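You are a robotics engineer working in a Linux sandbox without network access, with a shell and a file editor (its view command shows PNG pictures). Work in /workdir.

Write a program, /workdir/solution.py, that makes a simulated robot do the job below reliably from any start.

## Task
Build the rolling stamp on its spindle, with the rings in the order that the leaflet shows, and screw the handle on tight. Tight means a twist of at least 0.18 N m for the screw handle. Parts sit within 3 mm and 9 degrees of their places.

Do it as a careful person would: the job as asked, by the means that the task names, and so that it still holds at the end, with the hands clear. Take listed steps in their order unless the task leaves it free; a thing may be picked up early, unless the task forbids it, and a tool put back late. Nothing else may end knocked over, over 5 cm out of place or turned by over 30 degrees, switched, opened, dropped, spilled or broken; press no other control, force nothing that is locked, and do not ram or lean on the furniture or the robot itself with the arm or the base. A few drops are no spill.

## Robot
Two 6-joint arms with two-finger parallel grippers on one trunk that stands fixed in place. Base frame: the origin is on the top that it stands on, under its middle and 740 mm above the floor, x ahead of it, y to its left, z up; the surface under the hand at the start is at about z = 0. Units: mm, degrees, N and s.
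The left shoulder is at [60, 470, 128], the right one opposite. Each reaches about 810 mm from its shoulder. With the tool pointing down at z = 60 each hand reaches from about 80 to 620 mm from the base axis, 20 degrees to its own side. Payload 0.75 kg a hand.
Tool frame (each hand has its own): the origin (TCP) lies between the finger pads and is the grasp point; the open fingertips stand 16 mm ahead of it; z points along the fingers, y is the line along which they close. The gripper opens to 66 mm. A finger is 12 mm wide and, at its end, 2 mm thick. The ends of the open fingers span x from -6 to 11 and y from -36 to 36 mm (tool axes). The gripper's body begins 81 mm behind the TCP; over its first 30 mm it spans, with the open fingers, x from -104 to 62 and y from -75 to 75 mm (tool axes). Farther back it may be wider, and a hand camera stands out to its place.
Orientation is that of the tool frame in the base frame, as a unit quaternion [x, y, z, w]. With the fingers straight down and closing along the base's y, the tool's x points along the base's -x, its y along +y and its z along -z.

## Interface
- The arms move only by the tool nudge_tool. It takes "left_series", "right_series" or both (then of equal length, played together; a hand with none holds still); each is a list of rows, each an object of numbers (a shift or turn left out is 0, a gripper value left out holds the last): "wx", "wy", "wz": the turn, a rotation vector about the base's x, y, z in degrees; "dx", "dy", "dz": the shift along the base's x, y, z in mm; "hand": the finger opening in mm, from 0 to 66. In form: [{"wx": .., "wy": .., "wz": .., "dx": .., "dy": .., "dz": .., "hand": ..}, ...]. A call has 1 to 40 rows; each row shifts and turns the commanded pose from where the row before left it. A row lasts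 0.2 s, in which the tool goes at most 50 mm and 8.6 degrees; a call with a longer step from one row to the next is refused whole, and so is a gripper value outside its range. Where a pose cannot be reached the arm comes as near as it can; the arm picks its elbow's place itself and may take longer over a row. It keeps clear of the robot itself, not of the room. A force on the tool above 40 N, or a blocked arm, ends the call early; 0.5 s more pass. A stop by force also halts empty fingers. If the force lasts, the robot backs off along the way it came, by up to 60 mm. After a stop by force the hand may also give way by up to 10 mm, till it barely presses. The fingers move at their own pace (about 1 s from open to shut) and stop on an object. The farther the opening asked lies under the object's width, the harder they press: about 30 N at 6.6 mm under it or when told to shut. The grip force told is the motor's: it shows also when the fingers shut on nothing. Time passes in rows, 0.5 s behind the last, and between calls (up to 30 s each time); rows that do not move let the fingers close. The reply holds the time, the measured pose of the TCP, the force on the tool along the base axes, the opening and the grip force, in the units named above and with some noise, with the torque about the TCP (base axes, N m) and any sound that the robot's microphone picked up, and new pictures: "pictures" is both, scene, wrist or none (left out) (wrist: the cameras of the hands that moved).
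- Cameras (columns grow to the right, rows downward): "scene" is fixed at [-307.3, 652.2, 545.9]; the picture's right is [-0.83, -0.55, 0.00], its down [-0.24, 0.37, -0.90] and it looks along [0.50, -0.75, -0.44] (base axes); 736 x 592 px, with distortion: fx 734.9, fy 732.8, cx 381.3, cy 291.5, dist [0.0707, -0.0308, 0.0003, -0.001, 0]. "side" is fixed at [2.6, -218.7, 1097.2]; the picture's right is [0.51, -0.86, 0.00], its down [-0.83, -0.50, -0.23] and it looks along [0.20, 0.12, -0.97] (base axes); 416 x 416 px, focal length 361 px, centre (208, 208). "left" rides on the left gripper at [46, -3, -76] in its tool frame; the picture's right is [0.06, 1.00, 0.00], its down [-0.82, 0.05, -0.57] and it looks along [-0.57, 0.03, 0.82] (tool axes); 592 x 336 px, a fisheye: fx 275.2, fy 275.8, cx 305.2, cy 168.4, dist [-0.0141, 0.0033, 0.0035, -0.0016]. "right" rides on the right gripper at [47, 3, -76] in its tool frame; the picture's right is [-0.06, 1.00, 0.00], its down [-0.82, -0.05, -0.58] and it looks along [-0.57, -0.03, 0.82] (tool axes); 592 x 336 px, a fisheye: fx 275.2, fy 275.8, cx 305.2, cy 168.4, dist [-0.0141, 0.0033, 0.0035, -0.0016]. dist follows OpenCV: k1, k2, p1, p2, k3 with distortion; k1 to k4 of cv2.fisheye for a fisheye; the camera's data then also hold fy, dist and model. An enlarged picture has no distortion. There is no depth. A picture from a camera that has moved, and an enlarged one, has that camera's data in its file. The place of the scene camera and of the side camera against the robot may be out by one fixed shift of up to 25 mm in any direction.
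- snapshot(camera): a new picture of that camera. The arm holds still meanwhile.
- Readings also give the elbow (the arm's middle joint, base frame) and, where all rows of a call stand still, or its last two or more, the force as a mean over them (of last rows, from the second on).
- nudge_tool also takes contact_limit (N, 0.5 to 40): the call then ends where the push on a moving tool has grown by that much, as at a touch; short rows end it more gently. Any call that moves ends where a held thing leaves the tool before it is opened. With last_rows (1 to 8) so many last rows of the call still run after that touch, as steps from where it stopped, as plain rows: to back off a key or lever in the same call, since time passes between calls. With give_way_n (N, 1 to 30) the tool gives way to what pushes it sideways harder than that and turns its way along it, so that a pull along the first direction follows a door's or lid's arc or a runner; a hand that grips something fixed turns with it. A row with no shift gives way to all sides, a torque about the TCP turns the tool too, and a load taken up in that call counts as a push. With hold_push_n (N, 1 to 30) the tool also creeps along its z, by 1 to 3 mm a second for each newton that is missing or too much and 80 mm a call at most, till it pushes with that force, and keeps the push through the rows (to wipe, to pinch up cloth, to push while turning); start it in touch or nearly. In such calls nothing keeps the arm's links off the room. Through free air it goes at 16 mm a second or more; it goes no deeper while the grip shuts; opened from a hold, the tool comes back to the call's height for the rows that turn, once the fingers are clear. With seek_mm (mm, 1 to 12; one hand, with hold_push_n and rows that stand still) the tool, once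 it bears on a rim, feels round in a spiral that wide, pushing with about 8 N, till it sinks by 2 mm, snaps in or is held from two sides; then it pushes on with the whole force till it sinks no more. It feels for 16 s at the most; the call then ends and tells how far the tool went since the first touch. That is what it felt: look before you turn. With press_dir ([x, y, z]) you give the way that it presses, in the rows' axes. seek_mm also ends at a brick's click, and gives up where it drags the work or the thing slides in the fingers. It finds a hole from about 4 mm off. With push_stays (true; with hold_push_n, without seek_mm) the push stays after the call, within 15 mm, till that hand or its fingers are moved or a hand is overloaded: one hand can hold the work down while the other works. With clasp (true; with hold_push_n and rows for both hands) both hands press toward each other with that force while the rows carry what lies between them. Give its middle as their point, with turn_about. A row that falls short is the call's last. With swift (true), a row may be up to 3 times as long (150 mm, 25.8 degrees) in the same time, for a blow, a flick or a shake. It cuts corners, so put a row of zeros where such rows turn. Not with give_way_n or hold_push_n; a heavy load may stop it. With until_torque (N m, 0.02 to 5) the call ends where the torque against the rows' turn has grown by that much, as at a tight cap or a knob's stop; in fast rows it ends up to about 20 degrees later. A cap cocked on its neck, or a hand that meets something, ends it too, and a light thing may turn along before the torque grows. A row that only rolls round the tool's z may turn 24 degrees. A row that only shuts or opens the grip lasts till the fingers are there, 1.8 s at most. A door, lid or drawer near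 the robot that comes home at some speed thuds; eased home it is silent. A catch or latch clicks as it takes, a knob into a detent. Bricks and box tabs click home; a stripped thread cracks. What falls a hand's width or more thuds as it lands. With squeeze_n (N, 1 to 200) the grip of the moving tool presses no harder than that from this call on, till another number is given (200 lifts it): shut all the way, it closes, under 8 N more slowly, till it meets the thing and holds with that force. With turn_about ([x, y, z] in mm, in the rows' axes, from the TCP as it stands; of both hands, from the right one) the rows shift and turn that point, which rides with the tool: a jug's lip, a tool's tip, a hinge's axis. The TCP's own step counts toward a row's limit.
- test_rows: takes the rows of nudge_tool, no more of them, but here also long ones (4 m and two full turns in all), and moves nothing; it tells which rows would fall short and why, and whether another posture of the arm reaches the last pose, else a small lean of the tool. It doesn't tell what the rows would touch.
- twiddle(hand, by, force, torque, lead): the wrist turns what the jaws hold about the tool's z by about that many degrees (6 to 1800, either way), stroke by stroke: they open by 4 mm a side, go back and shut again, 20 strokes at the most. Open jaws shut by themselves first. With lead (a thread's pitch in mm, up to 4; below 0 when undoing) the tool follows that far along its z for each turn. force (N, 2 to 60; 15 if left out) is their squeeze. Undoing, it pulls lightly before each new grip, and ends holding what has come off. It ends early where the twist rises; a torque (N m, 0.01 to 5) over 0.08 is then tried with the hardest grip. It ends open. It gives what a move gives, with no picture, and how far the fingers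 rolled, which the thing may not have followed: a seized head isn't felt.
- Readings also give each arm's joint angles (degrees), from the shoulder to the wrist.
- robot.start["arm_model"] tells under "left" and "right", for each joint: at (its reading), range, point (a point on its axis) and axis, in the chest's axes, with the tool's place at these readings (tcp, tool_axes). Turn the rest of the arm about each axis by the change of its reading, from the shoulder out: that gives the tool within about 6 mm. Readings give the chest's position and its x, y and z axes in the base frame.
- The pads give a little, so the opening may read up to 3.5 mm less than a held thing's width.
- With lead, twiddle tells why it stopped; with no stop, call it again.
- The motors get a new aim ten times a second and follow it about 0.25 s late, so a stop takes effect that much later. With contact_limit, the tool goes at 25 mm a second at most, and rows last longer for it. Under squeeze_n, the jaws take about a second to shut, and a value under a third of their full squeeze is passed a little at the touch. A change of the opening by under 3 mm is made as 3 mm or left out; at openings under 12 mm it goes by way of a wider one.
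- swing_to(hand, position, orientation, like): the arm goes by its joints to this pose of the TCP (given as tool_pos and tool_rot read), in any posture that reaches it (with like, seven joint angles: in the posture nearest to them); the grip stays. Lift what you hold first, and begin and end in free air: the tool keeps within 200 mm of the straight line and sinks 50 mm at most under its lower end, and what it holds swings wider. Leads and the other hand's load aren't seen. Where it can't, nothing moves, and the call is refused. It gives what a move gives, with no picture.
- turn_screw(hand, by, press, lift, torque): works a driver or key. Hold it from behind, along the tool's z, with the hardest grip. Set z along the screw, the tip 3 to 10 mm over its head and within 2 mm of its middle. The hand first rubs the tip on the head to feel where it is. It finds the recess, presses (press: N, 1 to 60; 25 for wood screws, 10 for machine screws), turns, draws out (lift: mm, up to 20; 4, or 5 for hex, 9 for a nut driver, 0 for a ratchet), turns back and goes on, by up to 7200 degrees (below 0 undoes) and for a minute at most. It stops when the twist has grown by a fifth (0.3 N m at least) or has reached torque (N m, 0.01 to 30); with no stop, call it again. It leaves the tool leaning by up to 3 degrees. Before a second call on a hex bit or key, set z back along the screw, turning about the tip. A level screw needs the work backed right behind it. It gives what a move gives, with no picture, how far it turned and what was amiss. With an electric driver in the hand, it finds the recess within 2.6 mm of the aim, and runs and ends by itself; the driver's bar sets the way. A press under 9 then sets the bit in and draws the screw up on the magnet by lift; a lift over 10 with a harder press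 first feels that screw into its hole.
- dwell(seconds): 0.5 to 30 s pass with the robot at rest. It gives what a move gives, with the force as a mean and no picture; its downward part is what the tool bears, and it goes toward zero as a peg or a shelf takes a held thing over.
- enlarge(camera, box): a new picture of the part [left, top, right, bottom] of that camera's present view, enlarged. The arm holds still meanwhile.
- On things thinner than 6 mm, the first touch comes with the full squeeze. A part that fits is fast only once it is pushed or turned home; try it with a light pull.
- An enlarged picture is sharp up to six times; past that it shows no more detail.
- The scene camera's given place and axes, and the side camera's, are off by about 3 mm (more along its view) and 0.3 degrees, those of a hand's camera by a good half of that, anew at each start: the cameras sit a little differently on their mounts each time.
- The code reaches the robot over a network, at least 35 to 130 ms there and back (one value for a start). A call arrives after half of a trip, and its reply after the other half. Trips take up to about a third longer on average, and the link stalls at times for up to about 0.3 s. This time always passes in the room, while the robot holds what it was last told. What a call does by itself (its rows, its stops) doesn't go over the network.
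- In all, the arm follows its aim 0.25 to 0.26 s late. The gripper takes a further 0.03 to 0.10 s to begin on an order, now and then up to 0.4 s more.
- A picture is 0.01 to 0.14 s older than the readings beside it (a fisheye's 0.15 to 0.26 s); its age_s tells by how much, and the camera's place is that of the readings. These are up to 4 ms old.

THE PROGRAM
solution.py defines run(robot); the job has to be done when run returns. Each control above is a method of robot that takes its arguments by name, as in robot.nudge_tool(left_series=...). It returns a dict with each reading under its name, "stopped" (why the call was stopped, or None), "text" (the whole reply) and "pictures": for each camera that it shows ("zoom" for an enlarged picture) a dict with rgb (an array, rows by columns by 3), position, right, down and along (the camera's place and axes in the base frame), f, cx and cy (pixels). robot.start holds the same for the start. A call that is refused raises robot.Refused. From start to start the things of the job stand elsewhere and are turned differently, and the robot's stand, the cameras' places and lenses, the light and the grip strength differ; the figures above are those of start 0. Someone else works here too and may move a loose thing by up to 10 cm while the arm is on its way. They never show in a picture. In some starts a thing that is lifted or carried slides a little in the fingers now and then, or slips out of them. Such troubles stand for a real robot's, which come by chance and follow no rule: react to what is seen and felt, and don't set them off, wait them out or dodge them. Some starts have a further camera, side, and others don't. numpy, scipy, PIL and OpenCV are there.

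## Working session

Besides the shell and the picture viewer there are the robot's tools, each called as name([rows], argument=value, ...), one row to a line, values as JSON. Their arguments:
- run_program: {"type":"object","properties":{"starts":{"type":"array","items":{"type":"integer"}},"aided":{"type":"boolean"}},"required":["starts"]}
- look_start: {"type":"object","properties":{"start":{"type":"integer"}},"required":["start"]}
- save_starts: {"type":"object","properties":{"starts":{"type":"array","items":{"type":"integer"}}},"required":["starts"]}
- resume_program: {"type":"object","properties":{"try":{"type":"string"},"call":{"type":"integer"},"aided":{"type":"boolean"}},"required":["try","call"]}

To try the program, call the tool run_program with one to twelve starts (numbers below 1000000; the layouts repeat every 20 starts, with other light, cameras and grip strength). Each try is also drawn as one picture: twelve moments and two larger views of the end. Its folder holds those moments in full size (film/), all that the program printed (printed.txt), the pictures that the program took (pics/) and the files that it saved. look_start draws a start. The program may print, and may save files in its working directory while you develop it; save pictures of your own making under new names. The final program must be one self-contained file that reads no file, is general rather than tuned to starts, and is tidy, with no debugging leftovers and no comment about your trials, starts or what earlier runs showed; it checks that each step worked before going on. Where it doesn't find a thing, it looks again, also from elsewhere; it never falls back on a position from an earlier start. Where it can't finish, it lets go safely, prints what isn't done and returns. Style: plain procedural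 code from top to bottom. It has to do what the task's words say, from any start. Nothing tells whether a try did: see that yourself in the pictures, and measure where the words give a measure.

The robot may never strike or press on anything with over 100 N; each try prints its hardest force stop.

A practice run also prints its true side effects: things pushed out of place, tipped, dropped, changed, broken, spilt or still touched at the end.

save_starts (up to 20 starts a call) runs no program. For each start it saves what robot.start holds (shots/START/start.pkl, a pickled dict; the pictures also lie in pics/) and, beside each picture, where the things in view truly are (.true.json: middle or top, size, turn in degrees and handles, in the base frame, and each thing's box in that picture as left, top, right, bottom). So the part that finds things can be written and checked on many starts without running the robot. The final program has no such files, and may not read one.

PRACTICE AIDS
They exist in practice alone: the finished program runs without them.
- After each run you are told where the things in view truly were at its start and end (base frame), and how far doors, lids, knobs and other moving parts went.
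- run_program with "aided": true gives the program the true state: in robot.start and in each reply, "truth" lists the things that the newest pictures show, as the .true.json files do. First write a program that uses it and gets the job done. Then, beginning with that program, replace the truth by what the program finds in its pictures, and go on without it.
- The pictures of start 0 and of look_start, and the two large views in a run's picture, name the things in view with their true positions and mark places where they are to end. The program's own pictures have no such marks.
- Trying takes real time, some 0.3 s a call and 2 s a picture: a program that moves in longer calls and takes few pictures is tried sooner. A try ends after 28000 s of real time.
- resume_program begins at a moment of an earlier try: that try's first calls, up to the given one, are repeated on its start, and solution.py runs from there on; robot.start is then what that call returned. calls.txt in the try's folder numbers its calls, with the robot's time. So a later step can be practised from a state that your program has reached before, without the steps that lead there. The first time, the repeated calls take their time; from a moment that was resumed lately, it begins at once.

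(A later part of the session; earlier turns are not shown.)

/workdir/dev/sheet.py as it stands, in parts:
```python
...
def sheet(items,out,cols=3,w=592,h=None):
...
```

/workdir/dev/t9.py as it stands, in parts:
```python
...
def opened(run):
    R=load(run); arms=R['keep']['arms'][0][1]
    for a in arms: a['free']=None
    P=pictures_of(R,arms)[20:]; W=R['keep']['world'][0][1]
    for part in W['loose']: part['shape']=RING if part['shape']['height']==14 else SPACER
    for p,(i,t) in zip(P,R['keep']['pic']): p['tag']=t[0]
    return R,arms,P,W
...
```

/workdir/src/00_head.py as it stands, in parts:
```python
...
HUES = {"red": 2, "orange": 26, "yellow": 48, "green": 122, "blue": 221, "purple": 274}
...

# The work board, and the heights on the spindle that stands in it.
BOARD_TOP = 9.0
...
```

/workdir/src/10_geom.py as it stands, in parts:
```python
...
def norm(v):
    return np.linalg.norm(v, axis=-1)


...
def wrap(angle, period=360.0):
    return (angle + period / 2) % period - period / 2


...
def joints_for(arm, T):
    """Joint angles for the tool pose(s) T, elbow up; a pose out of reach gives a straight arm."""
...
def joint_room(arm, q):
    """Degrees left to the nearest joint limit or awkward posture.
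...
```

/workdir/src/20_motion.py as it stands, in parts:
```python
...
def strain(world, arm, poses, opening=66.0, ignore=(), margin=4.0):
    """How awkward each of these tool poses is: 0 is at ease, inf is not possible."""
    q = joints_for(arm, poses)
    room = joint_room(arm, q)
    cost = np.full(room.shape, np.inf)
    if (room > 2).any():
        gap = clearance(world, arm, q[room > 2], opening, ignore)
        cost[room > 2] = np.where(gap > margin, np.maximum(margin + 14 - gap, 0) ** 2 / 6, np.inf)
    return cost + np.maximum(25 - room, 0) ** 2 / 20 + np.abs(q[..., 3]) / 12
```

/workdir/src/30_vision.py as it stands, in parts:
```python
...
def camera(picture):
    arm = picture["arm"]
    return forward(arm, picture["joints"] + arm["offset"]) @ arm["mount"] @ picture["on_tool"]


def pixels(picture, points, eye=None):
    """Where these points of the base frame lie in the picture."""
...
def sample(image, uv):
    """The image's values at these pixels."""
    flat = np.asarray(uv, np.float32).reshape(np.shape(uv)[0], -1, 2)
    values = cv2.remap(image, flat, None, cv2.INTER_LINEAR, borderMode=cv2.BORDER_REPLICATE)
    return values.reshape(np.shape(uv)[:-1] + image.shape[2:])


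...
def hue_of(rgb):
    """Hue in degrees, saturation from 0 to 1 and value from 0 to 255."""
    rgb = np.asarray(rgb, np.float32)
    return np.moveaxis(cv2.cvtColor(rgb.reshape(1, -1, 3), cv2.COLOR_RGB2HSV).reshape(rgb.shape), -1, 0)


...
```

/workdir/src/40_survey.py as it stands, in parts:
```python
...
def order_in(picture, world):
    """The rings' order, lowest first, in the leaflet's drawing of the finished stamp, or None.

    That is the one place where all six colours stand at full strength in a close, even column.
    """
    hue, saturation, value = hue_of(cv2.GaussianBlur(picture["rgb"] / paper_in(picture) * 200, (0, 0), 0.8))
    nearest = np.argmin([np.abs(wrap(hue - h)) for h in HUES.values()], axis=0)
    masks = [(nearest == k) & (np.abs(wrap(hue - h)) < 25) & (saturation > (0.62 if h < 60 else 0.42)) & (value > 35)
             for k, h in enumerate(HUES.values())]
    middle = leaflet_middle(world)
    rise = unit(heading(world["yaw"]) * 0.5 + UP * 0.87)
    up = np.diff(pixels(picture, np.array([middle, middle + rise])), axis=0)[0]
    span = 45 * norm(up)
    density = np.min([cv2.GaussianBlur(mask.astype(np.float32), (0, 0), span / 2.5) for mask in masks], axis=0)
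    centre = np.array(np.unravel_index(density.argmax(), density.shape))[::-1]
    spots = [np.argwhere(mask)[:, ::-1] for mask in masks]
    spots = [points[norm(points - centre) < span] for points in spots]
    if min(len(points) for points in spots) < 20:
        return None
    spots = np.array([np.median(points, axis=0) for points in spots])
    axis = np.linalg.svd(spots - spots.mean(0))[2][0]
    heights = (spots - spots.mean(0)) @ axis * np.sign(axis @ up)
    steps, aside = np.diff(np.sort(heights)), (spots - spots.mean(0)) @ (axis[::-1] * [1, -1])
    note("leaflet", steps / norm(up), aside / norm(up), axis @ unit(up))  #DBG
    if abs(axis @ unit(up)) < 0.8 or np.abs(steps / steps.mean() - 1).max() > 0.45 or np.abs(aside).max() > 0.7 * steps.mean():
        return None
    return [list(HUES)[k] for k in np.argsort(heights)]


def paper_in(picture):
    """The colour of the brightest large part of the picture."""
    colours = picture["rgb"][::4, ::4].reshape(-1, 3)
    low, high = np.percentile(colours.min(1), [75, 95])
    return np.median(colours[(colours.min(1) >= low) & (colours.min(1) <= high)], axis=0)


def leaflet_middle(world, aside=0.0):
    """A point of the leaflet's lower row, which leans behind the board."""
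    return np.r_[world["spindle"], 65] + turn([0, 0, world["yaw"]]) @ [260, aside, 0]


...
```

```bash
cd /workdir && cat src/50_discs.py dev/s3.py dev/t10.py dev/base.py src/dbg.py build.sh dev/t9.py
```

```text
# ---------------------------------------------------------------- taking and putting down

def floor_under(world, points, margin=0.0):
    return BOARD_TOP * (on_board(world, points) > -margin)


def tips(poses, width, opening):
    """The fingertips' corners, from shut on this width to open, for each tool pose."""
    corners = [(x, side * y, 16.65) for x in (-2.2, 2.8, 7.8) for side in (-1, 1) for y in (width / 2, opening / 2 + 3)]
    return np.einsum("nij,sj->nsi", poses[:, :3, :3], corners) + poses[:, None, :3, 3]


def opening_for(shape):
    return min(66.0, shape["width"] + 18)


def forget(world, part):
    world["loose"] = [other for other in world["loose"] if other is not part]


def refresh(world, picture, centre, half):
    """Note rings and spacers that the picture shows in new places."""
    for find in sightings(picture, centre, half):
        place = find["pose"][:3, 3]
        known = any(part["name"] == find["name"] and norm(np.cross(part["pose"][:3, 3] - place, camera(picture)[:3, :3] @ find["ray"])) < 12
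                    for part in world["loose"])
        if not known and find["score"] > 2.2 and find["match"] > 0.8 and norm(place[:2] - world["spindle"]) > 55 and -12 < place[2] < 45:
            note("new place", find["name"], place, find["score"], find["match"])  #DBG
            if find["name"] != "spacer":
                world["loose"] = [part for part in world["loose"] if part["name"] != find["name"]]
            world["loose"].append({key: find[key] for key in ("name", "shape", "pose")})


def take(bot, world, arm, part, grip):
    """From just above it, go down to the grip, shut the fingers on the part and lift it."""
    slide(bot, arm, shifted(grip, UP * 16))
    settle(bot, arm, shifted(grip, UP * 16), level=1.5, height=3)
    if slide(bot, arm, shifted(grip, UP * 1.5), step=5, contact_limit=22) or not settle(bot, arm, grip, level=1.3, height=0.8):
        miss = tool_now(bot, arm)[:3, 3] - grip[:3, 3]
        if norm(miss[:2]) > 2.5 or abs(miss[2]) > 1.8:
            raise Failed(f"the fingers did not get down to the {part['name']}")
    tool = tool_now(bot, arm)
    opening = fingers(bot, arm, 0)
    note("shut", part["name"], opening, tool_now(bot, arm)[:3, 3] - tool[:3, 3])  #DBG
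    if not -4.5 < opening - part["shape"]["width"] < 5:
        fingers(bot, arm, opening_for(part["shape"]))
        raise Failed(f"the fingers missed the {part['name']}")
    forget(world, part)
    held = inverse(tool) @ part["pose"]
    arm["held"] = {**part, "pose": shifted(held, [0, -held[1, 3], 0])}
    if slide(bot, arm, shifted(tool, UP * 45), step=12) or not holding(bot, arm):
        raise Failed(f"the {part['name']} slipped out")


def holding(bot, arm):
    return arm["held"] is not None and reading(bot, arm, "opening") > arm["held"]["shape"]["width"] - 6


def free_spots(world):
    """Points on the board with room round them, and how much room each has."""
    spots = grid(np.r_[world["spindle"], BOARD_TOP], (330, 330), 22).reshape(-1, 3)
    things = posts(world)
    room = np.minimum((norm(spots[:, None, :2] - things[:, :2]) - things[:, 2]).min(1), on_board(world, spots) + 10)
    enough = room > min(55, room.max() - 5)
    return spots[enough], room[enough]


def resting_cost(world, arm, held, rests):
    """How awkward it is to put the held part down in each of these poses."""
    tools, opening = rests @ inverse(held["pose"]), opening_for(held["shape"])
    cost = strain(world, arm, tools, opening, ("held", "floor"))
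    cost[tips(tools, opening, opening)[..., 2].min(1) < BOARD_TOP - 1] = np.inf
    return cost + strain(world, arm, shifted(tools, UP * 45), opening, ("held",))


def put_down(bot, world, arm, rest):
    """Lower the held part onto the board in the pose rest, let go and draw back. Returns the part."""
    tool = rest @ inverse(arm["held"]["pose"])
    travel(bot, world, arm, shifted(tool, UP * 45))
    slide(bot, arm, shifted(tool, UP * 8), step=12)
    if not holding(bot, arm):
        raise Failed(f"the {arm['held']['name']} slipped out")
    if not slide(bot, arm, shifted(tool, UP * 1.5), step=4, contact_limit=16):
        settle(bot, arm, shifted(tool, UP * 0.8), level=3, height=0.7, tries=3)
    part = {**arm["held"], "pose": tool_now(bot, arm) @ arm["held"]["pose"]}
    fingers(bot, arm, min(66, part["shape"]["width"] + 30))
    arm["held"] = None
    world["loose"].append(part)
    now = tool_now(bot, arm)
    slide(bot, arm, shifted(now, unit(UP - now[:3, 2]) * 60), step=15)
    return part


# ---------------------------------------------------------------- rings and spacers

def fingertip_grips(world, part, R):
    """With the tool axes R (many), the poses that take a ring or spacer by the fingertips,
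    and how far the fingertips then reach below its top."""
    shape, centre = part["shape"], part["pose"][:3, 3]
    poses = pose(R, centre - R @ [4.7, 0, 13.5])
    corners = tips(poses, shape["width"], opening_for(shape))
    underside = centre[2] - shape["height"] / 2
    error = underside - floor_under(world, centre)
    floor = floor_under(world, corners, 2.5) + (error if abs(error) < 2.5 else 0)
    poses[:, 2, 3] += np.maximum(floor + 2.3 - corners[..., 2], underside + 2.3 - corners[..., 2]).max(1)
    return poses, underside + shape["height"] - tips(poses, shape["width"], shape["width"])[..., 2].min(1)


def on_spindle(world, spins, height):
    return pose(np.array([turn([0, 0, spin]) for spin in spins]), np.r_[world["spindle"], height])


def threading_cost(world, arm, shape, held):
    """For parts held in these poses (many): the ways to turn them on the spindle, and how awkward each is."""
    spins = world["yaw"] + np.arange(0, 360, 60 if shape is RING else 20)
    low = max(world["top"] + shape["height"] / 2, STUD_TOP - 70)
    return spins, sum(strain(world, arm, on_spindle(world, spins, height) @ inverse(held)[:, None], shape["width"] + 14,
                             ("held", "stack", "shaft")) for height in (STUD_TOP + 45, low))


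def plan_grips(world, arm, part, R):
    """The grips with the tool axes R (many), and what each costs, counting the way onto the spindle."""
    shape, normal = part["shape"], part["pose"][:3, 2]
    grips, reach = fingertip_grips(world, part, R)
    cost = strain(world, arm, grips, opening_for(shape), (part, "floor"), margin=2.5)
    cost += strain(world, arm, shifted(grips, UP * 38), opening_for(shape)) / 2
    cost += np.where(reach > 3.2, 8 * np.maximum(5.5 - reach, 0), np.inf) + 150 * np.maximum(np.abs(R[:, :, 1] @ normal) - 0.06, 0)
    cost += np.abs(np.degrees(np.arccos(np.clip(-R[:, :, 2] @ normal, -1, 1))) - TILT) * 0.6
    cost[np.abs(R[:, :, 1] @ normal) > 0.26] = np.inf
    if np.isfinite(cost).any():
        held = inverse(grips[np.isfinite(cost)]) @ part["pose"]
        cost[np.isfinite(cost)] += np.minimum(threading_cost(world, arm, shape, held)[1].min(1), 150)
    return grips, cost


def best_grip(world, arms, part):
    """The cheapest grip on a ring or spacer: its cost, the arm and the tool's pose."""
    R = np.array([tool_axes(yaw, tilt) for yaw in np.arange(0, 360, 7.5) for tilt in (0, 15, 30, 40, 50)])
    plans = [(arm, *plan_grips(world, arm, part, R)) for arm in arms]
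    return min(((cost.min(), arm, grips[cost.argmin()]) for arm, grips, cost in plans), key=lambda plan: plan[0])


def measure_close(bot, arm, part):
    """Measure a lying ring or spacer in an enlarged picture. Returns whether it is there."""
    picture = close_up(bot, arm, top_of(part), part["shape"]["radius"] + 22)
    found = measure_disc([picture], part["shape"], part["pose"], 4.0)
    if found["match"] < 0.75:
        others = [find for find in discs_in(picture, top_of(part), (20, 20)) if find["name"] == part["name"]]
        found = max(others + [found], key=lambda find: find["match"])
    note("close", part["name"], "%.2f" % found["match"], found["pose"][:3, 3] - part["pose"][:3, 3], found["pose"][2, 3], between(found["pose"][:3, 2], UP))  #DBG
    keep("fit", (part["shape"], found["pose"]))  #DBG
    face = carry(found["pose"], rim(part["shape"]["height"] / 2, part["shape"]["radius"] - 5, 0)[0])
    colour = np.median(sample(picture["rgb"], pixels(picture, face)), axis=0)
    if found["match"] < 0.6 or name_of(part["shape"], colour) != part["name"]:
        return False
    part["pose"] = found["pose"]
    return True


def pick_disc(bot, world, name):
    """Find a ring or spacer of this name and take it up. Returns the arm that holds it."""
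    for _ in range(6):
        plans = [(*best_grip(world, bot["arms"], part), part) for part in world["loose"] if part["name"] == name]
        if not plans:
            raise Failed(f"no {name} in sight")
        cost, arm, grip, part = min(plans, key=lambda plan: plan[0])
        note("plan", name, arm["hand"], "%.0f" % cost, part["pose"][:3, 3], joints_for(arm, grip))  #DBG
        if cost == np.inf:
            raise Failed(f"no way to grip the {name}")
        make_way(bot, world, arm)
        fingers(bot, arm, 66)
        travel(bot, world, arm, shifted(grip, UP * 38))
        refresh(world, photo(bot, arm), top_of(part), (130, 130))
        if not any(part is other for other in world["loose"]):
            continue
        if not measure_close(bot, arm, part):
            forget(world, part)
            look_round(bot, world, top_of(part), [arm])
            continue
        grips, costs = plan_grips(world, arm, part, grip[None, :3, :3])
        if costs[0] < cost + 20:
            fingers(bot, arm, opening_for(part["shape"]))
            take(bot, world, arm, part, grips[0])
            return arm
    raise Failed(f"the {name} could not be taken up")


def look_round(bot, world, point, arms):
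    """Look from higher up, and from two sides, at what lies round a point."""
    yaws = np.arange(0, 360, 15)
    for _ in range(2):
        arm = look_at(bot, world, point, 300, (-15, 0), arms, yaws)
        refresh(world, photo(bot, arm), point, (200, 200))
        yaws = yaws[np.abs(wrap(yaws + 90 - bearing(tool_now(bot, arm)[:3, 1]))) > 50]


def measure_held(bot, arm, picture):
    """Measure how the ring or spacer sits in the fingers. Returns whether that worked."""
    shape = arm["held"]["shape"]
    tool = forward(arm, picture["joints"] + arm["offset"])
    best = {"match": 0}
    for shift, lean in itertools.product(((0, 0, 0), (0, 0, 4), (4, 0, 0), (-4, 0, 0), (0, 0, -4)), (0, 15, -15)):
        found = measure_disc([picture], shape, tool @ moved(arm["held"]["pose"], np.r_[shift, 0, lean, 0]), 3.0)
        found["pose"], _ = fit_outline([picture], shape, found["pose"], [2, 2, 2, 5, 5, 5], (0.8, 0.5))
        best = max(best, found, key=lambda find: find["match"])
        if best["match"] > 0.8:
            break
    held = inverse(tool) @ best["pose"]
    note("held", "%.2f" % best["match"], held[:3, 3] - arm["held"]["pose"][:3, 3], turn_of(held[:3, :3] @ arm["held"]["pose"][:3, :3].T))  #DBG
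    keep("fit", (shape, best["pose"]))  #DBG
    if best["match"] > 0.55:
        arm["held"]["pose"] = held
    return best["match"] > 0.55


def measure_tip(world, picture):
    """The pose of the stud's top with the shaft's hexagon, as this picture shows it."""
    expected = pose(turn([0, 0, world["yaw"]]), np.r_[world["spindle"], STUD_TOP])
    shape = {**TIP, "walls": [(max(-70, world["top"] + 12 - STUD_TOP), -20, 7, 6), TIP["walls"][1]]} if world["top"] < 178 else {**TIP, "walls": TIP["walls"][1:]}
    fits = [fit_outline([picture], shape, shifted(expected, heading(angle) * off), [2.5, 2.5, 0.5, 0.5, 0.5, 2.5], (2, 1.5, 1, 0.6, 0.5))
            for off, angle in [(0, 0.0)] + [(2.5, float(angle)) for angle in range(0, 360, 60)]]
    T, match = max(fits, key=lambda fit: fit[1] - 0.02 * norm(fit[0][:3, 3] - expected[:3, 3]))
    note("tip", "%.2f" % match, T[:3, 3] - expected[:3, 3], turn_of(T[:3, :3] @ expected[:3, :3].T))  #DBG
    keep("fit", (shape, T))  #DBG
    return T if match > 0.4 else expected


def hover(bot, world, arm):
    """Hold the part over the spindle and measure both. Returns the part's place on the stud's top."""
    shape = arm["held"]["shape"]
    for _ in range(4):
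        spins, cost = threading_cost(world, arm, shape, arm["held"]["pose"][None])
        if cost.min() == np.inf:
            raise Failed(f"the {arm['held']['name']} sits badly in the fingers")
        spin = spins[cost.argmin()]
        travel(bot, world, arm, on_spindle(world, [spin], STUD_TOP + 45)[0] @ inverse(arm["held"]["pose"]))
        picture = close_up(bot, arm, np.r_[world["spindle"], STUD_TOP + 22], 52)
        if not holding(bot, arm) or not measure_held(bot, arm, picture):
            raise Failed(f"the {arm['held']['name']} is not seen in the fingers")
        now = tool_now(bot, arm) @ arm["held"]["pose"]
        tip = measure_tip(world, picture)
        yaw = bearing(now[:3, 0])
        if shape is RING:
            yaw += wrap(bearing(tip[:3, 0]) - yaw, 60)
        place = pose(turn([0, 0, yaw]), tip[:3, 3] + UP * shape["height"] / 2)
        if norm(turn_of(place[:3, :3] @ now[:3, :3].T)) < 8:
            return place
    raise Failed(f"the {arm['held']['name']} does not keep still in the fingers")


def thread(bot, world, arm):
    """Pass the held ring or spacer down the shaft, let it go and draw the hand back."""
    shape, name = arm["held"]["shape"], arm["held"]["name"]
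    drop = STUD_TOP - world["top"]
    for wiggle in (0, 0, 5, -5):
        top = hover(bot, world, arm) @ spun(wiggle) @ inverse(arm["held"]["pose"])
        depths = np.linspace(0, drop - 1.5, 24)
        q = joints_for(arm, shifted(np.tile(top, (24, 1, 1)), -UP * depths[:, None]))
        fine = (clearance(world, arm, q, shape["width"], ("held", "stack")) > 1) & (joint_room(arm, q) > 0)
        deepest = depths[max(np.cumprod(fine).sum() - 1, 0)]
        slide(bot, arm, shifted(top, UP * 6), step=12)
        settle(bot, arm, shifted(top, UP * 4), level=0.8, height=2)
        stopped = slide(bot, arm, shifted(top, -UP * 9), step=4, contact_limit=20)
        if not stopped:
            settle(bot, arm, shifted(top, -UP * 9), level=1.0, height=2, tries=3)
            stopped = slide(bot, arm, shifted(top, -UP * deepest), step=5, contact_limit=22)
        now = tool_now(bot, arm)
        depth = top[2, 3] - now[2, 3]
        note("down", name, "%.1f of %.1f (%.1f)" % (depth, deepest, drop), (now[:3, 3] - top[:3, 3])[:2], reading(bot, arm, "wrist_force"), reading(bot, arm, "opening"))  #DBG
        if depth > min(32, deepest - 3.5) or not holding(bot, arm):
            break
        slide(bot, arm, shifted(now, UP * (depth + 30)), step=8)
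    else:
        raise Failed(f"the {name} does not go onto the shaft")
    fingers(bot, arm, min(66, shape["width"] + 24))
    arm["held"] = None
    draw_back(bot, world, arm)


def draw_back(bot, world, arm):
    """Take the open fingers from round the spindle."""
    now = tool_now(bot, arm)
    back = unit(-now[:3, 2] + np.cross(now[:3, 1], UP) * np.sign(now[:3, 0] @ np.cross(now[:3, 1], UP)) * 0.4)
    for distance in (70, 100, 130, 160):
        T = shifted(now, back * distance)
        if clearance(world, arm, joints_for(arm, T), reading(bot, arm, "opening"))[0] > 16:
            break
    slide(bot, arm, T, step=15, rest=2)


def seated(bot, world, arm, name, shape, base):
    """Whether a picture shows this ring or spacer lying on the spindle with its underside at base."""
    expected = on_spindle(world, [world["yaw"]], base + shape["height"] / 2)[0]
    picture = close_up(bot, arm, expected[:3, 3], 50)
    top = {**shape, "rims": shape["rims"][:1]}
    T, match = fit_outline([picture], top, expected, [1.5, 1.5, 1.5, 2, 2, 0.1], (3, 2, 1.2, 0.8, 0.6))
    face = carry(T, rim(shape["height"] / 2, shape["radius"] - 2.5, 0)[0])
    colour = np.median(sample(picture["rgb"], pixels(picture, face)), axis=0)
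    right = hue_of(colour)[1] < 0.35 if shape is SPACER else hue_of(colour)[1] > 0.3 and name_of(shape, colour) == name
    note("seated", name, "%.2f" % match, T[:3, 3] - expected[:3, 3], between(T[:3, 2], UP), hue_of(colour))  #DBG
    keep("fit", (top, T))  #DBG
    return right and match > 0.5 and abs(T[2, 3] - expected[2, 3]) < 3


def run(robot):
    arms=[make_arm(robot.start,h) for h in HANDS]
    bot={"robot":robot,"reply":robot.start,"arms":arms}
    world={"loose":[],"top":SEAT_TOP}
    P=take_stock(bot,world,arms); h=spot_handle(world,P)
    keep('arms',[{k:v for k,v in a.items() if k not in ('free','lens')} for a in arms]); keep('world',pickle.loads(pickle.dumps(world))); keep('handle',h)
    world['loose'].append({'name':'handle','shape':HANDLE,'pose':pose(p=h+UP*10)})
    order=read_leaflet(bot,world); note(order)
    for name in [n for r in order for n in (r,'spacer')][:-1]:
        arm=pick_disc(bot,world,name); shape=arm['held']['shape']
        thread(bot,world,arm)
        ok=seated(bot,world,arm,name,shape,world['top']); world['top']+=shape['height']
    for arm in arms: park(bot,world,arm)
exec(open('/workdir/dev/t9.py').read().split("def tune")[0])
import time
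for k in (42,46):
    R,arms,P,W=opened(f'runs/012_start{k}')
    for p in P:
        if p['tag']=='leaflet': print(order_in(p,W))
    for a in arms: a['held']=None
    for part in W['loose']:
        part['name']='x'; t=time.time(); c,a,g=best_grip(W,arms,part); print(part['pose'][:3,3],a['hand'],round(c),joints_for(a,g),g[2,3].round(1),round(time.time()-t,2))
print(arms[0]['lengths'],arms[0]['bend'])
import glob,pickle,json,os,sys
for _f in sorted(glob.glob('/workdir/src/[0-8]*.py')): exec(compile(open(_f).read(),_f,'exec'))
np.set_printoptions(precision=2,suppress=True,linewidth=220)
def note(*a): print(*a)
def keep(*a): pass
def truth_of(k):
    out={}
    for f in glob.glob(f'/workdir/shots/{k%20}/pics/*.true.json'):
        for t in json.load(open(f))['things']: out[(t['name'],tuple(t['centre']))]=t
    return list(out.values())
def start_of(k): return pickle.load(open(f'/workdir/shots/{k%20}/start.pkl','rb'))
def load(run):
    R=pickle.load(open(run+'/rec.pkl','rb')); fs=[f for f in sorted(glob.glob(run+'/pics/*.png'),key=lambda f:int(os.path.basename(f).split('_')[0])) if not os.path.basename(f).startswith('000_')]
    it=iter(fs)
    for name,kw,r in R['rec']:
        for c in r['pictures']: r['pictures'][c]['file']=next(it)
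    return R
class One:
    def __init__(s,r): s.r=r
    def snapshot(s,**k):
        return {'pictures':{c:{**p,'rgb':cv2.imread(p['file'])[...,::-1]} for c,p in s.r['pictures'].items()}}
    enlarge=snapshot
def pictures_of(R,arms,only=None):
    """all recorded pictures as photo() would give them"""
    out=[]; last=R['start']
    for i,(name,kw,r) in enumerate(R['rec']):
        if 'clock' in r: last=r
        elif r['pictures'] and kw['camera'] in HANDS and (only is None or only(i)):
            p=photo({'robot':One(r),'reply':last},arms[HANDS.index(kw['camera'])],kw.get('box')); p['i']=i; p['reply']=last; p['truth']=r.get('truth'); out.append(p)
    return out
def draw(p,items,scale=2,crop=None):
    im=cv2.resize(p['rgb'].astype(np.uint8)[...,::-1],None,fx=scale,fy=scale,interpolation=cv2.INTER_CUBIC); C=camera(p); allp=[]
    for shape,T,txt in items:
        P,D=outline(shape,carry(inverse(T),C[:3,3]))
        if not len(P): continue
        uv=(pixels(p,carry(T,P))+0.5)*scale-0.5; allp.append(uv)
        for u in uv:
            if abs(u).max()<5000: cv2.circle(im,(int(u[0]*16),int(u[1]*16)),14,(255,255,0),-1,cv2.LINE_AA,4)
        if txt: cv2.putText(im,txt,(int(uv[:,0].min()),int(uv[:,1].max())+12),0,0.45,(255,0,255),1,cv2.LINE_AA)
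    if crop and allp:
        a=np.concatenate(allp); lo=np.maximum(a.min(0)-crop,0).astype(int); hi=(a.max(0)+crop).astype(int); c=im[lo[1]:hi[1],lo[0]:hi[0]]
        if c.size: im=c
    return im
sys.path.insert(0,'/workdir/dev')
from sheet import sheet
import pickle, time, traceback, os
np.set_printoptions(precision=2, suppress=True, linewidth=220)
REC = []
CLOCK = [0]
def note(*a):
    with open('log.txt', 'a') as f: print('%4d %6.1f' % (len(REC), CLOCK[0]), *a, file=f)
class Proxy:
    def __init__(self, robot):
        self.robot = robot; self.start = robot.start; self.Refused = robot.Refused; self.truth = None
    def __getattr__(self, name):
        def f(**kw):
            r = getattr(self.robot, name)(**kw)
            CLOCK[0] = r.get('clock', CLOCK[0])
            rr = {k: v for k, v in r.items() if k != 'pictures'}
            rr['pictures'] = {c: {k: v for k, v in p.items() if k != 'rgb'} for c, p in (r.get('pictures') or {}).items()}
            REC.append((name, kw, rr))
            if r.get('truth'): self.truth = r['truth']
            extra = [l for l in r['text'].split('\n') if 'sound' in l or 'heard' in l]
            if extra: note('SOUND', extra)
            return r
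        return f
KEEP = {}
def keep(key, value): KEEP.setdefault(key, []).append((len(REC), value))
_run = run
def run(robot):
    p = Proxy(robot)
    try: _run(p)
    except Exception: note(traceback.format_exc()); raise
    finally:
        st = {k: v for k, v in robot.start.items() if k != 'pictures'}
        pickle.dump(dict(start=st, rec=REC, keep=KEEP), open('rec.pkl', 'wb'))
#!/bin/bash
# dev build: all library parts, then the given main file(s), then the debug wrapper
cd /workdir
cat src/[0-8]*.py "$@" src/dbg.py > solution.py
python3 -m py_compile solution.py && wc -l solution.py
exec(open('/workdir/dev/base.py').read())
def opened(run):
    R=load(run); arms=R['keep']['arms'][0][1]
    for a in arms: a['free']=None
    P=pictures_of(R,arms)[20:]; W=R['keep']['world'][0][1]
    for part in W['loose']: part['shape']=RING if part['shape']['height']==14 else SPACER
    for p,(i,t) in zip(P,R['keep']['pic']): p['tag']=t[0]
    return R,arms,P,W
def tune(make,x,pics,T,leeway,steps=(0.5,0.2,0.08)):
    def score(x,T):
        sh=make(x); T,m=fit_outline(pics,sh,T,leeway,(0.8,0.5))
        f=[edges_near(p,sh,T,0.5) for p in pics]
        return np.concatenate([np.minimum(s,8)*np.exp(-(o/1.2)**2) for o,s,_,_ in f]).mean(),T
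    x=np.array(x,float); best,T=score(x,T)
    for st in steps:
        for rep in range(2):
            for j in range(len(x)):
                for sg in (1,-1):
                    while True:
                        y=x.copy(); y[j]+=sg*st; s,T2=score(y,T)
                        if s>best: best,x,T=s,y,T2
                        else: break
    return x,T,best
def handle_shape(x):
    r,fl,ap,top=x
    return {"solid":[(-33,-33+fl,r,0),(-33+fl,33,ap,6)],"rims":[(-33,r,0),(-33+fl,r,0),(top,ap,6),(33,ap-(33-top),6)],"walls":[(-33,-33+fl,r,0),(-33+fl,top,ap,6)]}
def shaft_shape(x):
    ap,z1,ap2,z2,rs,z3=x
    return {"solid":[(79,z1,ap,6),(z1,z2,ap2,6),(z2,z3,rs,0)],"rims":[(z2,ap2,6),(z3,rs,0)],"walls":[(130,z1,ap,6),(z2,z3,rs,0)]}
if __name__=='__main__':
  items=[]
  for k in (42,46):
    R,arms,P,W=opened(f'runs/012_start{k}')
    H=[p for p in P if p['tag']=='handle']; h=R['keep']['handle'][0][1]
    fits=[]
    for yaw in range(0,360,20):
        T=pose(turn([0,0,yaw])@turn([0,95,0])@turn([0,0,30]),h+UP*3); fits.append(fit_outline(H[:3],handle_shape([22,6,13,31]),T,[15,15,3,20,20,20],(12,8,5,3,2,1)))
    T,m=max(fits,key=lambda f:f[1]); print([round(f[1],2) for f in fits])
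    x,T,b=tune(handle_shape,[22,6,13,31],H,T,[3,3,3,5,5,5]); print('handle',x,b,T[:3,3],T[:3,:3].T)
    items+=[('',draw(p,[(handle_shape(x),T,'')],1)) for p in H[:4]]
    S=[p for p in P if p['tag'] in ('tip',)]
    T=pose(turn([0,0,W['yaw']]),[*W['spindle'],0]); T,m=fit_outline(S,shaft_shape([7,195,5.5,203,3,214]),T,[2,2,.3,.3,.3,3],(2,1.5,1))
    x,T2,b=tune(shaft_shape,[7,195,5.5,203,3,214],S,T,[2,2,.01,.3,.3,3]); print('shaft',x,b,carry(T2,UP*205)[:2]-W['spindle'],turn_of(T2[:3,:3]),W['yaw'])
    items+=[('',draw(p,[(shaft_shape(x),T2,'')],1)) for p in S[:2]]
    for p,part in zip([p for p in P if p['tag']=='disc'],[q for q in W['loose'] if q['pose'][1,3]>=-60]):
        sh=part['shape']; m=measure_disc([p],sh,part['pose'],3)
        mk=lambda x:{**sh,'bore':(x[0],sh['bore'][1]),'rims':[sh['rims'][0],(sh['height']/2,x[0],sh['bore'][1])]}
        x,T,b=tune(mk,[sh['bore'][0]],[p],m['pose'],[3,3,3,10,10,10],(0.2,0.05))
        print('  ',sh['height'],round(hue_of(part['colour'])[0].item()),'bore',x,'match %.2f'%m['match'],'d',T[:3,3]-part['pose'][:3,3],'z %.1f'%T[2,3],'tilt %.1f'%between(T[:3,2],UP))
  sheet(items,'v/a.jpg',4,480,480)
```

```bash
cd /workdir && python3 - <<'E'
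import re
p='src/20_motion.py'; s=open(p).read()
s=s.replace('''    q = joints_for(arm, poses)
    room = joint_room(arm, q)
    cost = np.full(room.shape, np.inf)''','''    q = joints_for(arm, poses.reshape(-1, 4, 4))
    room = joint_room(arm, q)
    cost = np.full(room.shape, np.inf)''')
s=s.replace('''    return cost + np.maximum(25 - room, 0) ** 2 / 20 + np.abs(q[..., 3]) / 12
''','''    return (cost + np.maximum(25 - room, 0) ** 2 / 20 + np.abs(q[:, 3]) / 12).reshape(poses.shape[:-2])
''')
open(p,'w').write(s)
E
cat > dev/t11.py <<'E'
exec(open('/workdir/dev/t9.py').read().split("def tune")[0])
items=[]
for k in (42,46):
    R,arms,P,W=opened(f'runs/012_start{k}')
    for p in P:
        if p['tag']=='leaflet':
            im=p['rgb'].astype(np.uint8)[...,::-1].copy()
            m=leaflet_middle(W,-100); uv=pixels(p,m[None])[0]; print(p['rgb'].shape,uv,paper_in(p),p['f'],norm(camera(p)[:3,3]-m))
            cv2.circle(im,tuple(int(v) for v in uv),5,(0,0,255),1)
            items.append(('',im))
sheet(items,'v/a.jpg',2,760,760)
E
python3 dev/t11.py
```

```text
(592, 592, 3) [264.27 257.47] [181. 175. 152.] 505.6 324.39569813162296
(592, 592, 3) [265.63 236.14] [178. 173. 150.] 525.4 334.21464009345885
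(592, 592, 3) [261.95 260.52] [219. 201. 179.] 500.3 323.6819541986322
(592, 592, 3) [268.62 231.97] [228. 209. 187.] 518.1 332.5417824894615
```

View /workdir/v/a.jpg

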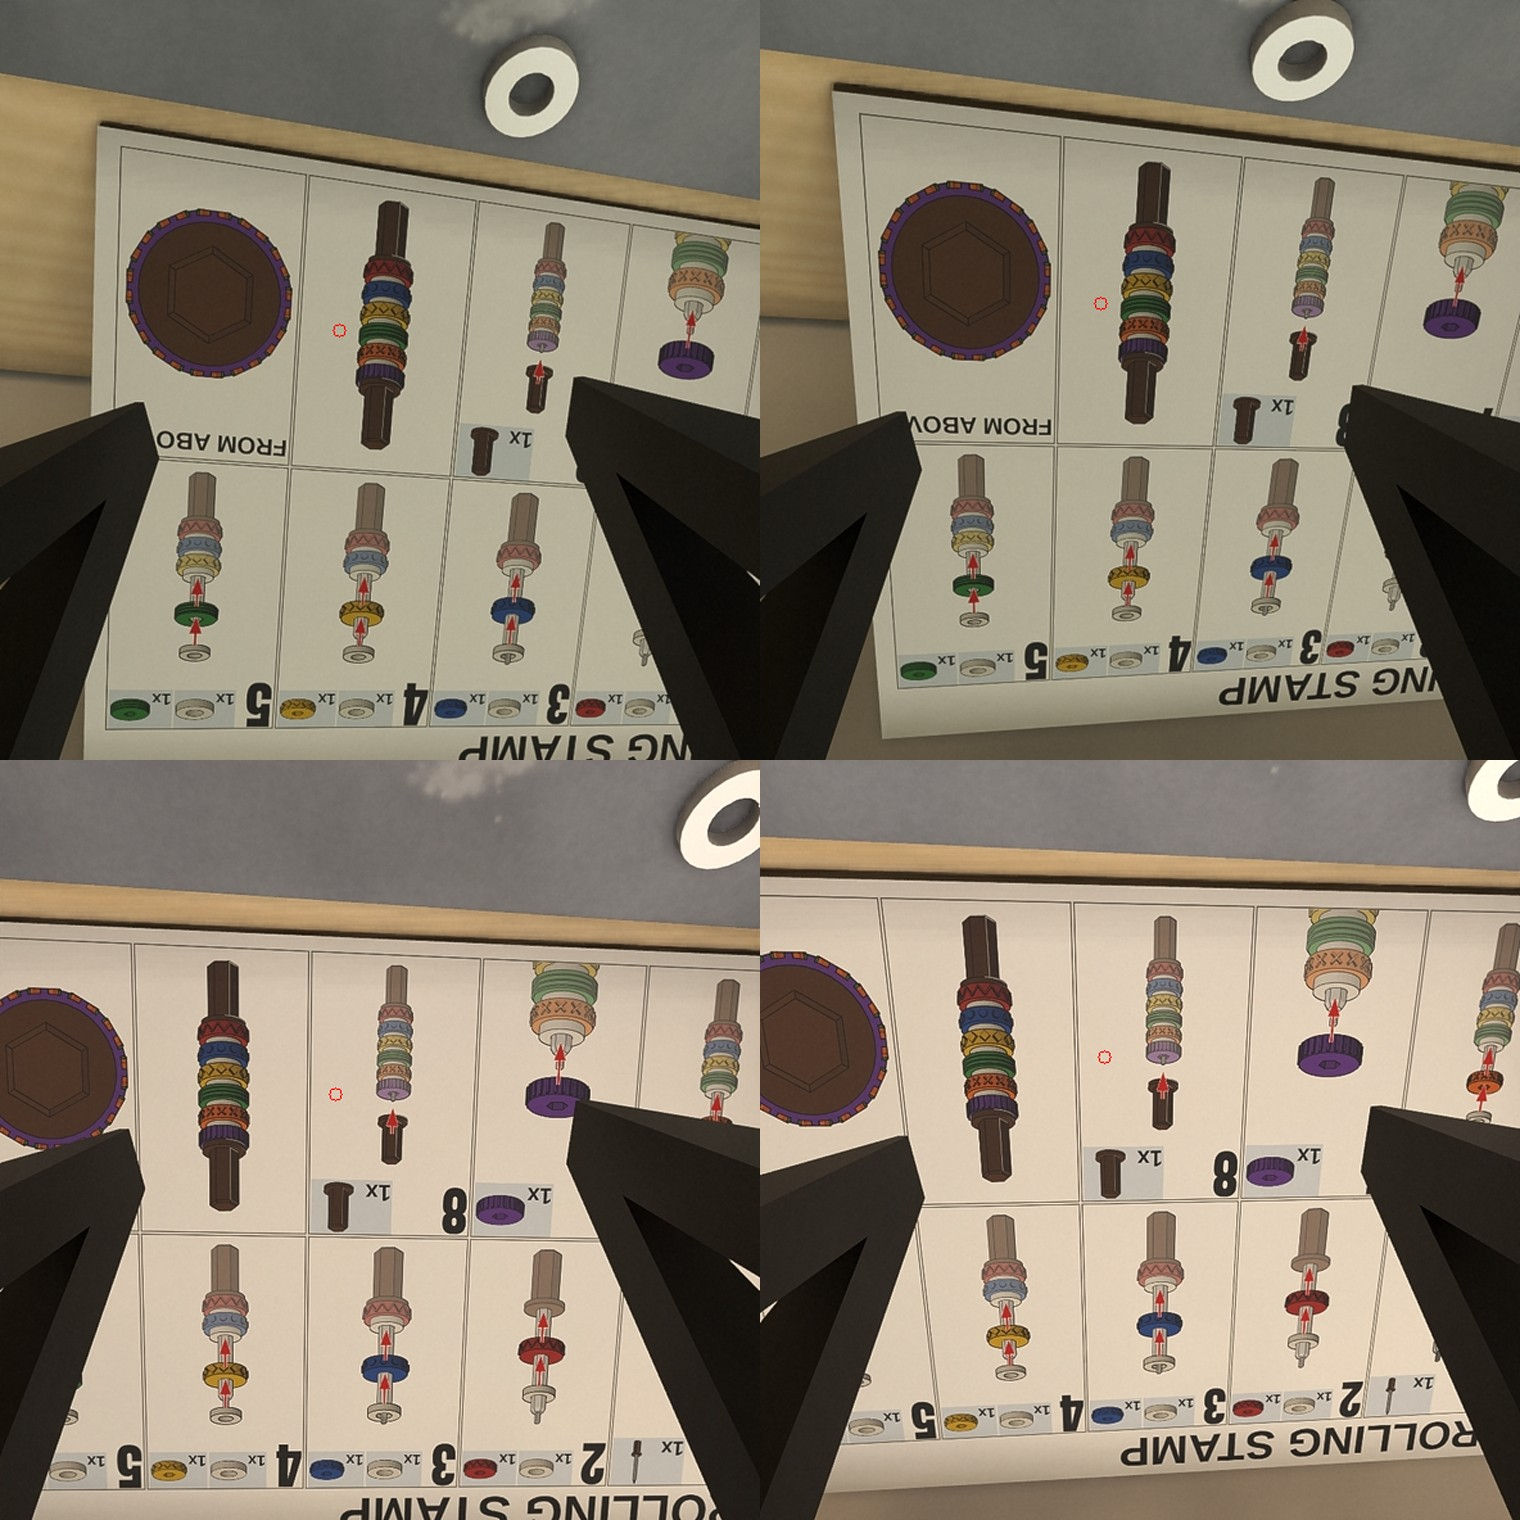

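```bash
cd /workdir && cat > dev/t11.py <<'E'
exec(open('/workdir/dev/t9.py').read().split("def tune")[0])
items=[]
COL=[(0,0,255),(0,128,255),(0,255,255),(0,255,0),(255,0,0),(255,0,255)]
for k in (42,46):
    R,arms,P,W=opened(f'runs/012_start{k}')
    for p in P:
        if p['tag']=='leaflet':
            hue, saturation, value = hue_of(cv2.GaussianBlur(p["rgb"] / paper_in(p) * 200, (0, 0), 0.8))
            print(hue.dtype,hue.max(),saturation.max(),value.max())
            nearest = np.argmin([np.abs(wrap(hue - h)) for h in HUES.values()], axis=0)
            masks = [(nearest == k) & (np.abs(wrap(hue - h)) < 25) & (saturation > (0.62 if h < 60 else 0.42)) & (value > 35) for k, h in enumerate(HUES.values())]
            im=(p['rgb']*0.4).astype(np.uint8)[...,::-1].copy()
            for m,c in zip(masks,COL): im[m]=c
            items.append(('',im))
            print(order_in(p,W))
sheet(items,'v/a.jpg',2,600,600)
E
python3 dev/t11.py
```

```text
float32 359.99997 0.8462634 256.8082
None
float32 359.9976 0.8520095 264.21555
None
float32 359.99936 0.80980587 256.45398
None
float32 359.99878 0.8072727 252.43376
None
```

View /workdir/v/a.jpg

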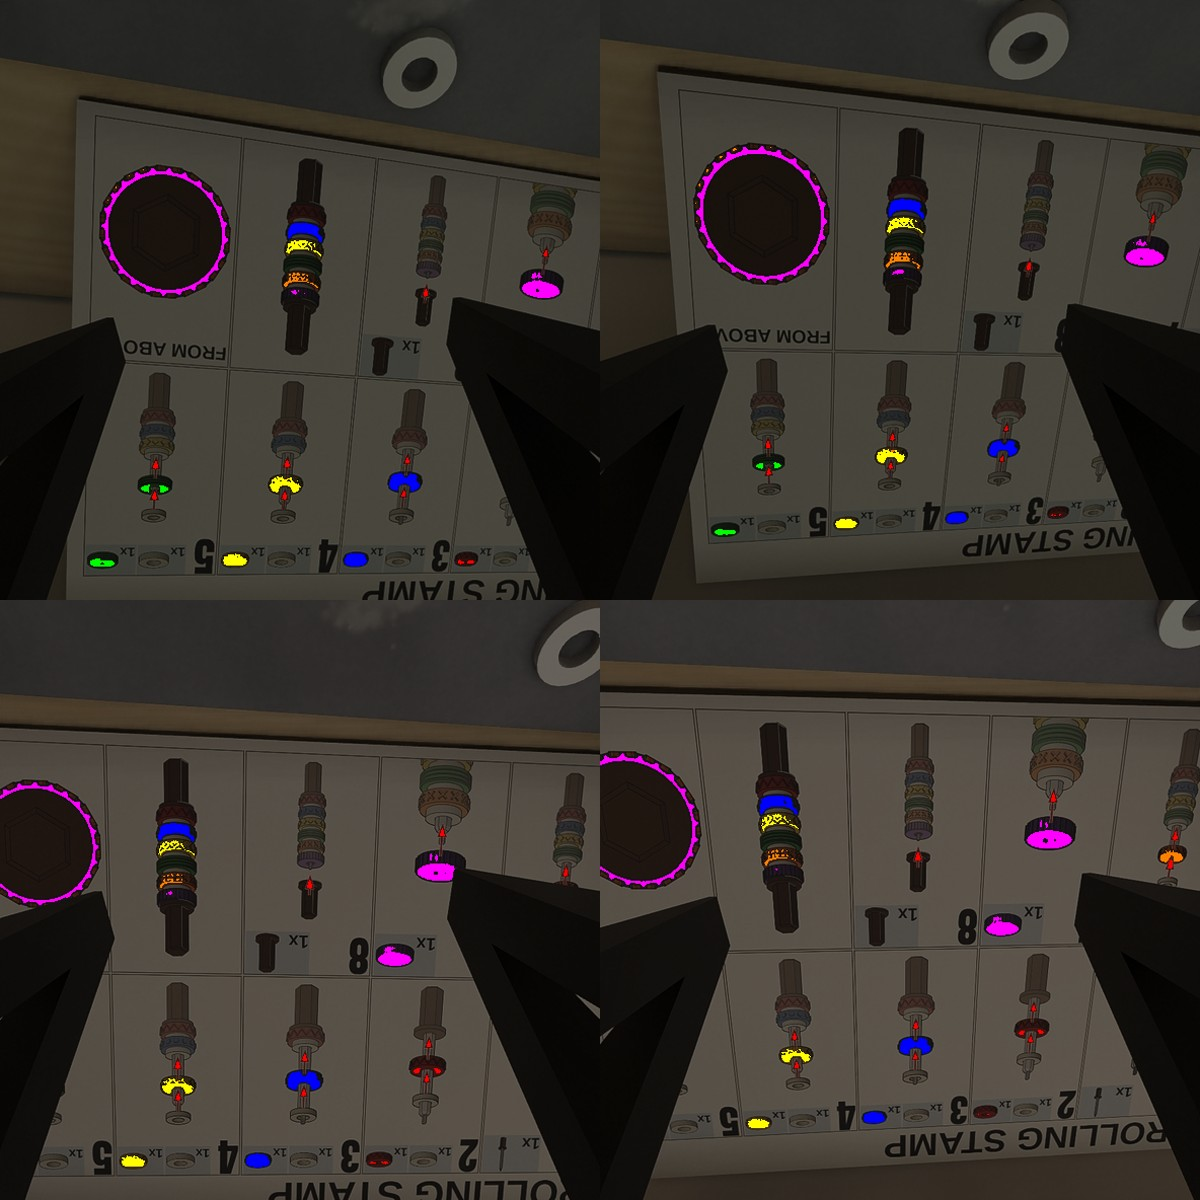

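```bash
cd /workdir && cat > dev/t11.py <<'E'
exec(open('/workdir/dev/t9.py').read().split("def tune")[0])
cols=[((305,160),(295,340)),((910,130),(897,320)),((176,760),(176,940)),((773,725),(788,910))]
j=0
for k in (42,46):
    R,arms,P,W=opened(f'runs/012_start{k}')
    for p in P:
        if p['tag']=='leaflet':
            a,b=(np.array(cols[j])-[600*(j%2),600*(j//2)])*592/600; j+=1
            im=cv2.GaussianBlur(p["rgb"] / paper_in(p) * 200, (0, 0), 2.0)
            uv=np.linspace(a,b,40)
            h=hue_of(sample(im,uv))
            if j in (1,3):
                print(np.round(h[0]).astype(int)); print(np.round(h[1]*100).astype(int)); print(np.round(h[2]).astype(int)); print()
E
python3 dev/t11.py
```

```text
[ 19  15  15  16  17  16  15  15  16  12   1 359   3 271 225 225 228  42  41  42  55 121 126  99  21  17  17  12 269 267 331  17  18  20  19  19  18  17  18  18]
[11 24 24 25 26 25 26 27 26 28 45 52 41  6 49 50 12 42 65 58 17 27 33 17 35 62 57 15 32 38 18 29 28 29 29 30 30 30 30 30]
[ 82  57  57  58  58  59  59  58  59  60  78  89 103 113  93  89 108 124 119 120 122  74  66  96 120 108 115 123  82  75  56  60  60  61  61  62  62  62  62  62]

[ 17  17  17  15  15  15  15  15  15  12   1 359   1 317 225 226 226  41  41  41  48 116 127 112  24  17  17  18 271 266 302  14  16  16  17  16  15  15  15  16]
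[14 25 26 26 27 27 27 27 26 26 46 49 41  5 45 49 21 33 62 58 20 23 31 17 25 58 59 24 23 39 17 25 27 28 28 27 27 27 27 27]
[ 78  60  61  61  63  62  63  62  63  64  83  84  93 110  90  86 101 118 117 113 121  76  66  84 121 106 110 125  85  78  58  60  62  63  63  63  63  63  63  63]
```

```bash
cd /workdir && python3 - <<'E'
p='src/40_survey.py'; s=open(p).read()
old=s[s.index("    nearest = np.argmin([np.abs(wrap(hue - h)) for h in HUES.values()], axis=0)"):s.index("    middle = leaflet_middle(world)\n")]
new='''    nearest = np.argmin([np.abs(wrap(hue - h)) for h, _, _ in INKS.values()], axis=0)
    masks = [(nearest == k) & (np.abs(wrap(hue - h)) < 25) & (saturation > least) & (value > 35) & (value < most)
             for k, (h, least, most) in enumerate(INKS.values())]
'''
s=s.replace(old,new).replace("return [list(HUES)[k] for k in np.argsort(heights)]","return [list(INKS)[k] for k in np.argsort(heights)]")
open(p,'w').write(s)
p='src/00_head.py'; s=open(p).read()
s=s.replace('''# The work board, and''','''# The rings as the leaflet prints them: hue, least saturation and greatest value, on paper of value 200.
INKS = {"red": (359, 0.38, 135), "orange": (18, 0.43, 160), "yellow": (42, 0.46, 165),
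        "green": (122, 0.22, 115), "blue": (225, 0.35, 135), "purple": (269, 0.25, 125)}

# The work board, and''')
open(p,'w').write(s)
E
python3 dev/t10.py
```

```text
leaflet [10.75 10.23 10.23 10.12  9.02] [ 0.46 -0.62 -0.11  0.27 -0.49  0.5 ] -0.9997993866601886
['red', 'blue', 'yellow', 'green', 'orange', 'purple']
leaflet [ 3.87  5.49  6.03  6.83 36.13] [-16.25  18.03   2.8   11.3   -5.98  -9.89] 0.5691633427675331
None
[ 237.39 -117.46   13.21] right 3 [  53.93   31.62   88.14   17.99   84.57 -146.59] 29.8 0.26
[357.91 152.69  16.01] left 3 [ -56.81   36.66   79.34   21.7    85.38 -137.66] 29.6 0.1
[234.84 162.59  16.16] left 4 [ -74.84   19.97  108.66   27.29   69.6  -133.63] 29.8 0.1
[154.03 257.    15.87] left 3 [-47.11   5.08 132.16 -23.86  66.26 147.21] 29.5 0.05
[392.5  -14.89  13.12] left 5 [-52.97  35.07  82.27 -13.32  34.2   23.6 ] 29.7 0.19
[ 260.39 -243.26   13.26] right 4 [  35.24   16.26  114.32   20.38   73.18 -147.3 ] 29.9 0.18
[ 157.43 -118.26   13.16] right 3 [  62.61   24.85  100.24   21.83   77.06 -141.46] 29.8 0.24
[233.88 257.57  15.99] left 4 [ -69.1     8.51  126.98   27.95   64.16 -138.33] 29.6 0.09
[ -41.37 -165.87    4.02] right 5 [  95.86   20.4   110.53   20.65   73.11 -146.81] 20.6 0.2
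[154.82 161.92  15.98] right 3 [82.76 44.68 64.46 -6.43 41.4  11.35] 29.6 0.1
[354.43 299.51  16.11] left 3 [ -41.36   22.76  104.21   19.46   77.33 -147.21] 29.7 0.09
leaflet [10.49 10.56  9.94  9.29  8.75] [ 0.97 -0.58 -0.46 -0.22 -0.67  0.95] -0.9995934286488247
['red', 'blue', 'yellow', 'green', 'orange', 'purple']
leaflet [ 3.39  5.21  5.39  6.57 39.65] [-16.43  18.15   2.63  11.11  -6.68  -8.78] 0.6109941964188169
None
[ 255.67 -120.82   13.13] left 3 [-71.21  40.81  71.52  -2.68  37.83   5.55] 29.8 0.17
[ 161.92 -219.29    4.02] right 5 [  52.07   12.26  122.92   21.96   68.32 -147.91] 20.6 0.12
[333.34 159.92  16.41] left 4 [-40.87  35.86  80.34 -15.7   89.45 150.33] 30.0 0.08
[ 335.72 -119.97   13.37] right 6 [  42.59   39.83   72.47   19.63   90.31 -141.3 ] 30.0 0.14
[332.77 255.13  15.98] left 4 [ -54.08   17.17  113.2    30.27   66.17 -130.64] 29.6 0.08
[ 366.83 -245.93   13.07] right 5 [  25.74   28.67   92.83   19.19   82.17 -145.97] 29.7 0.13
[263.44 328.66  15.82] left 4 [ -55.43    4.31  132.89   28.35   63.31 -140.51] 29.4 0.07
[465.43 163.09  16.15] left 5 [-25.72  33.03  85.42 -34.17  60.18  96.36] 29.8 0.07
[421.43 317.57  16.27] left 4 [-13.9   31.39  88.26 -17.12  85.26 148.8 ] 29.9 0.07
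[130.29 304.72   6.88] left 9 [-43.92  -1.54 143.3  -22.67  62.64 150.93] 20.5 0.03
[475.41  63.01  13.04] left 4 [-38.45  36.02  80.1  -26.02  41.97  52.78] 29.7 0.12
(np.float64(305.87703411665285), np.float64(299.97423222670307), np.float64(199.71001477141803)) 11.224136386331793
```

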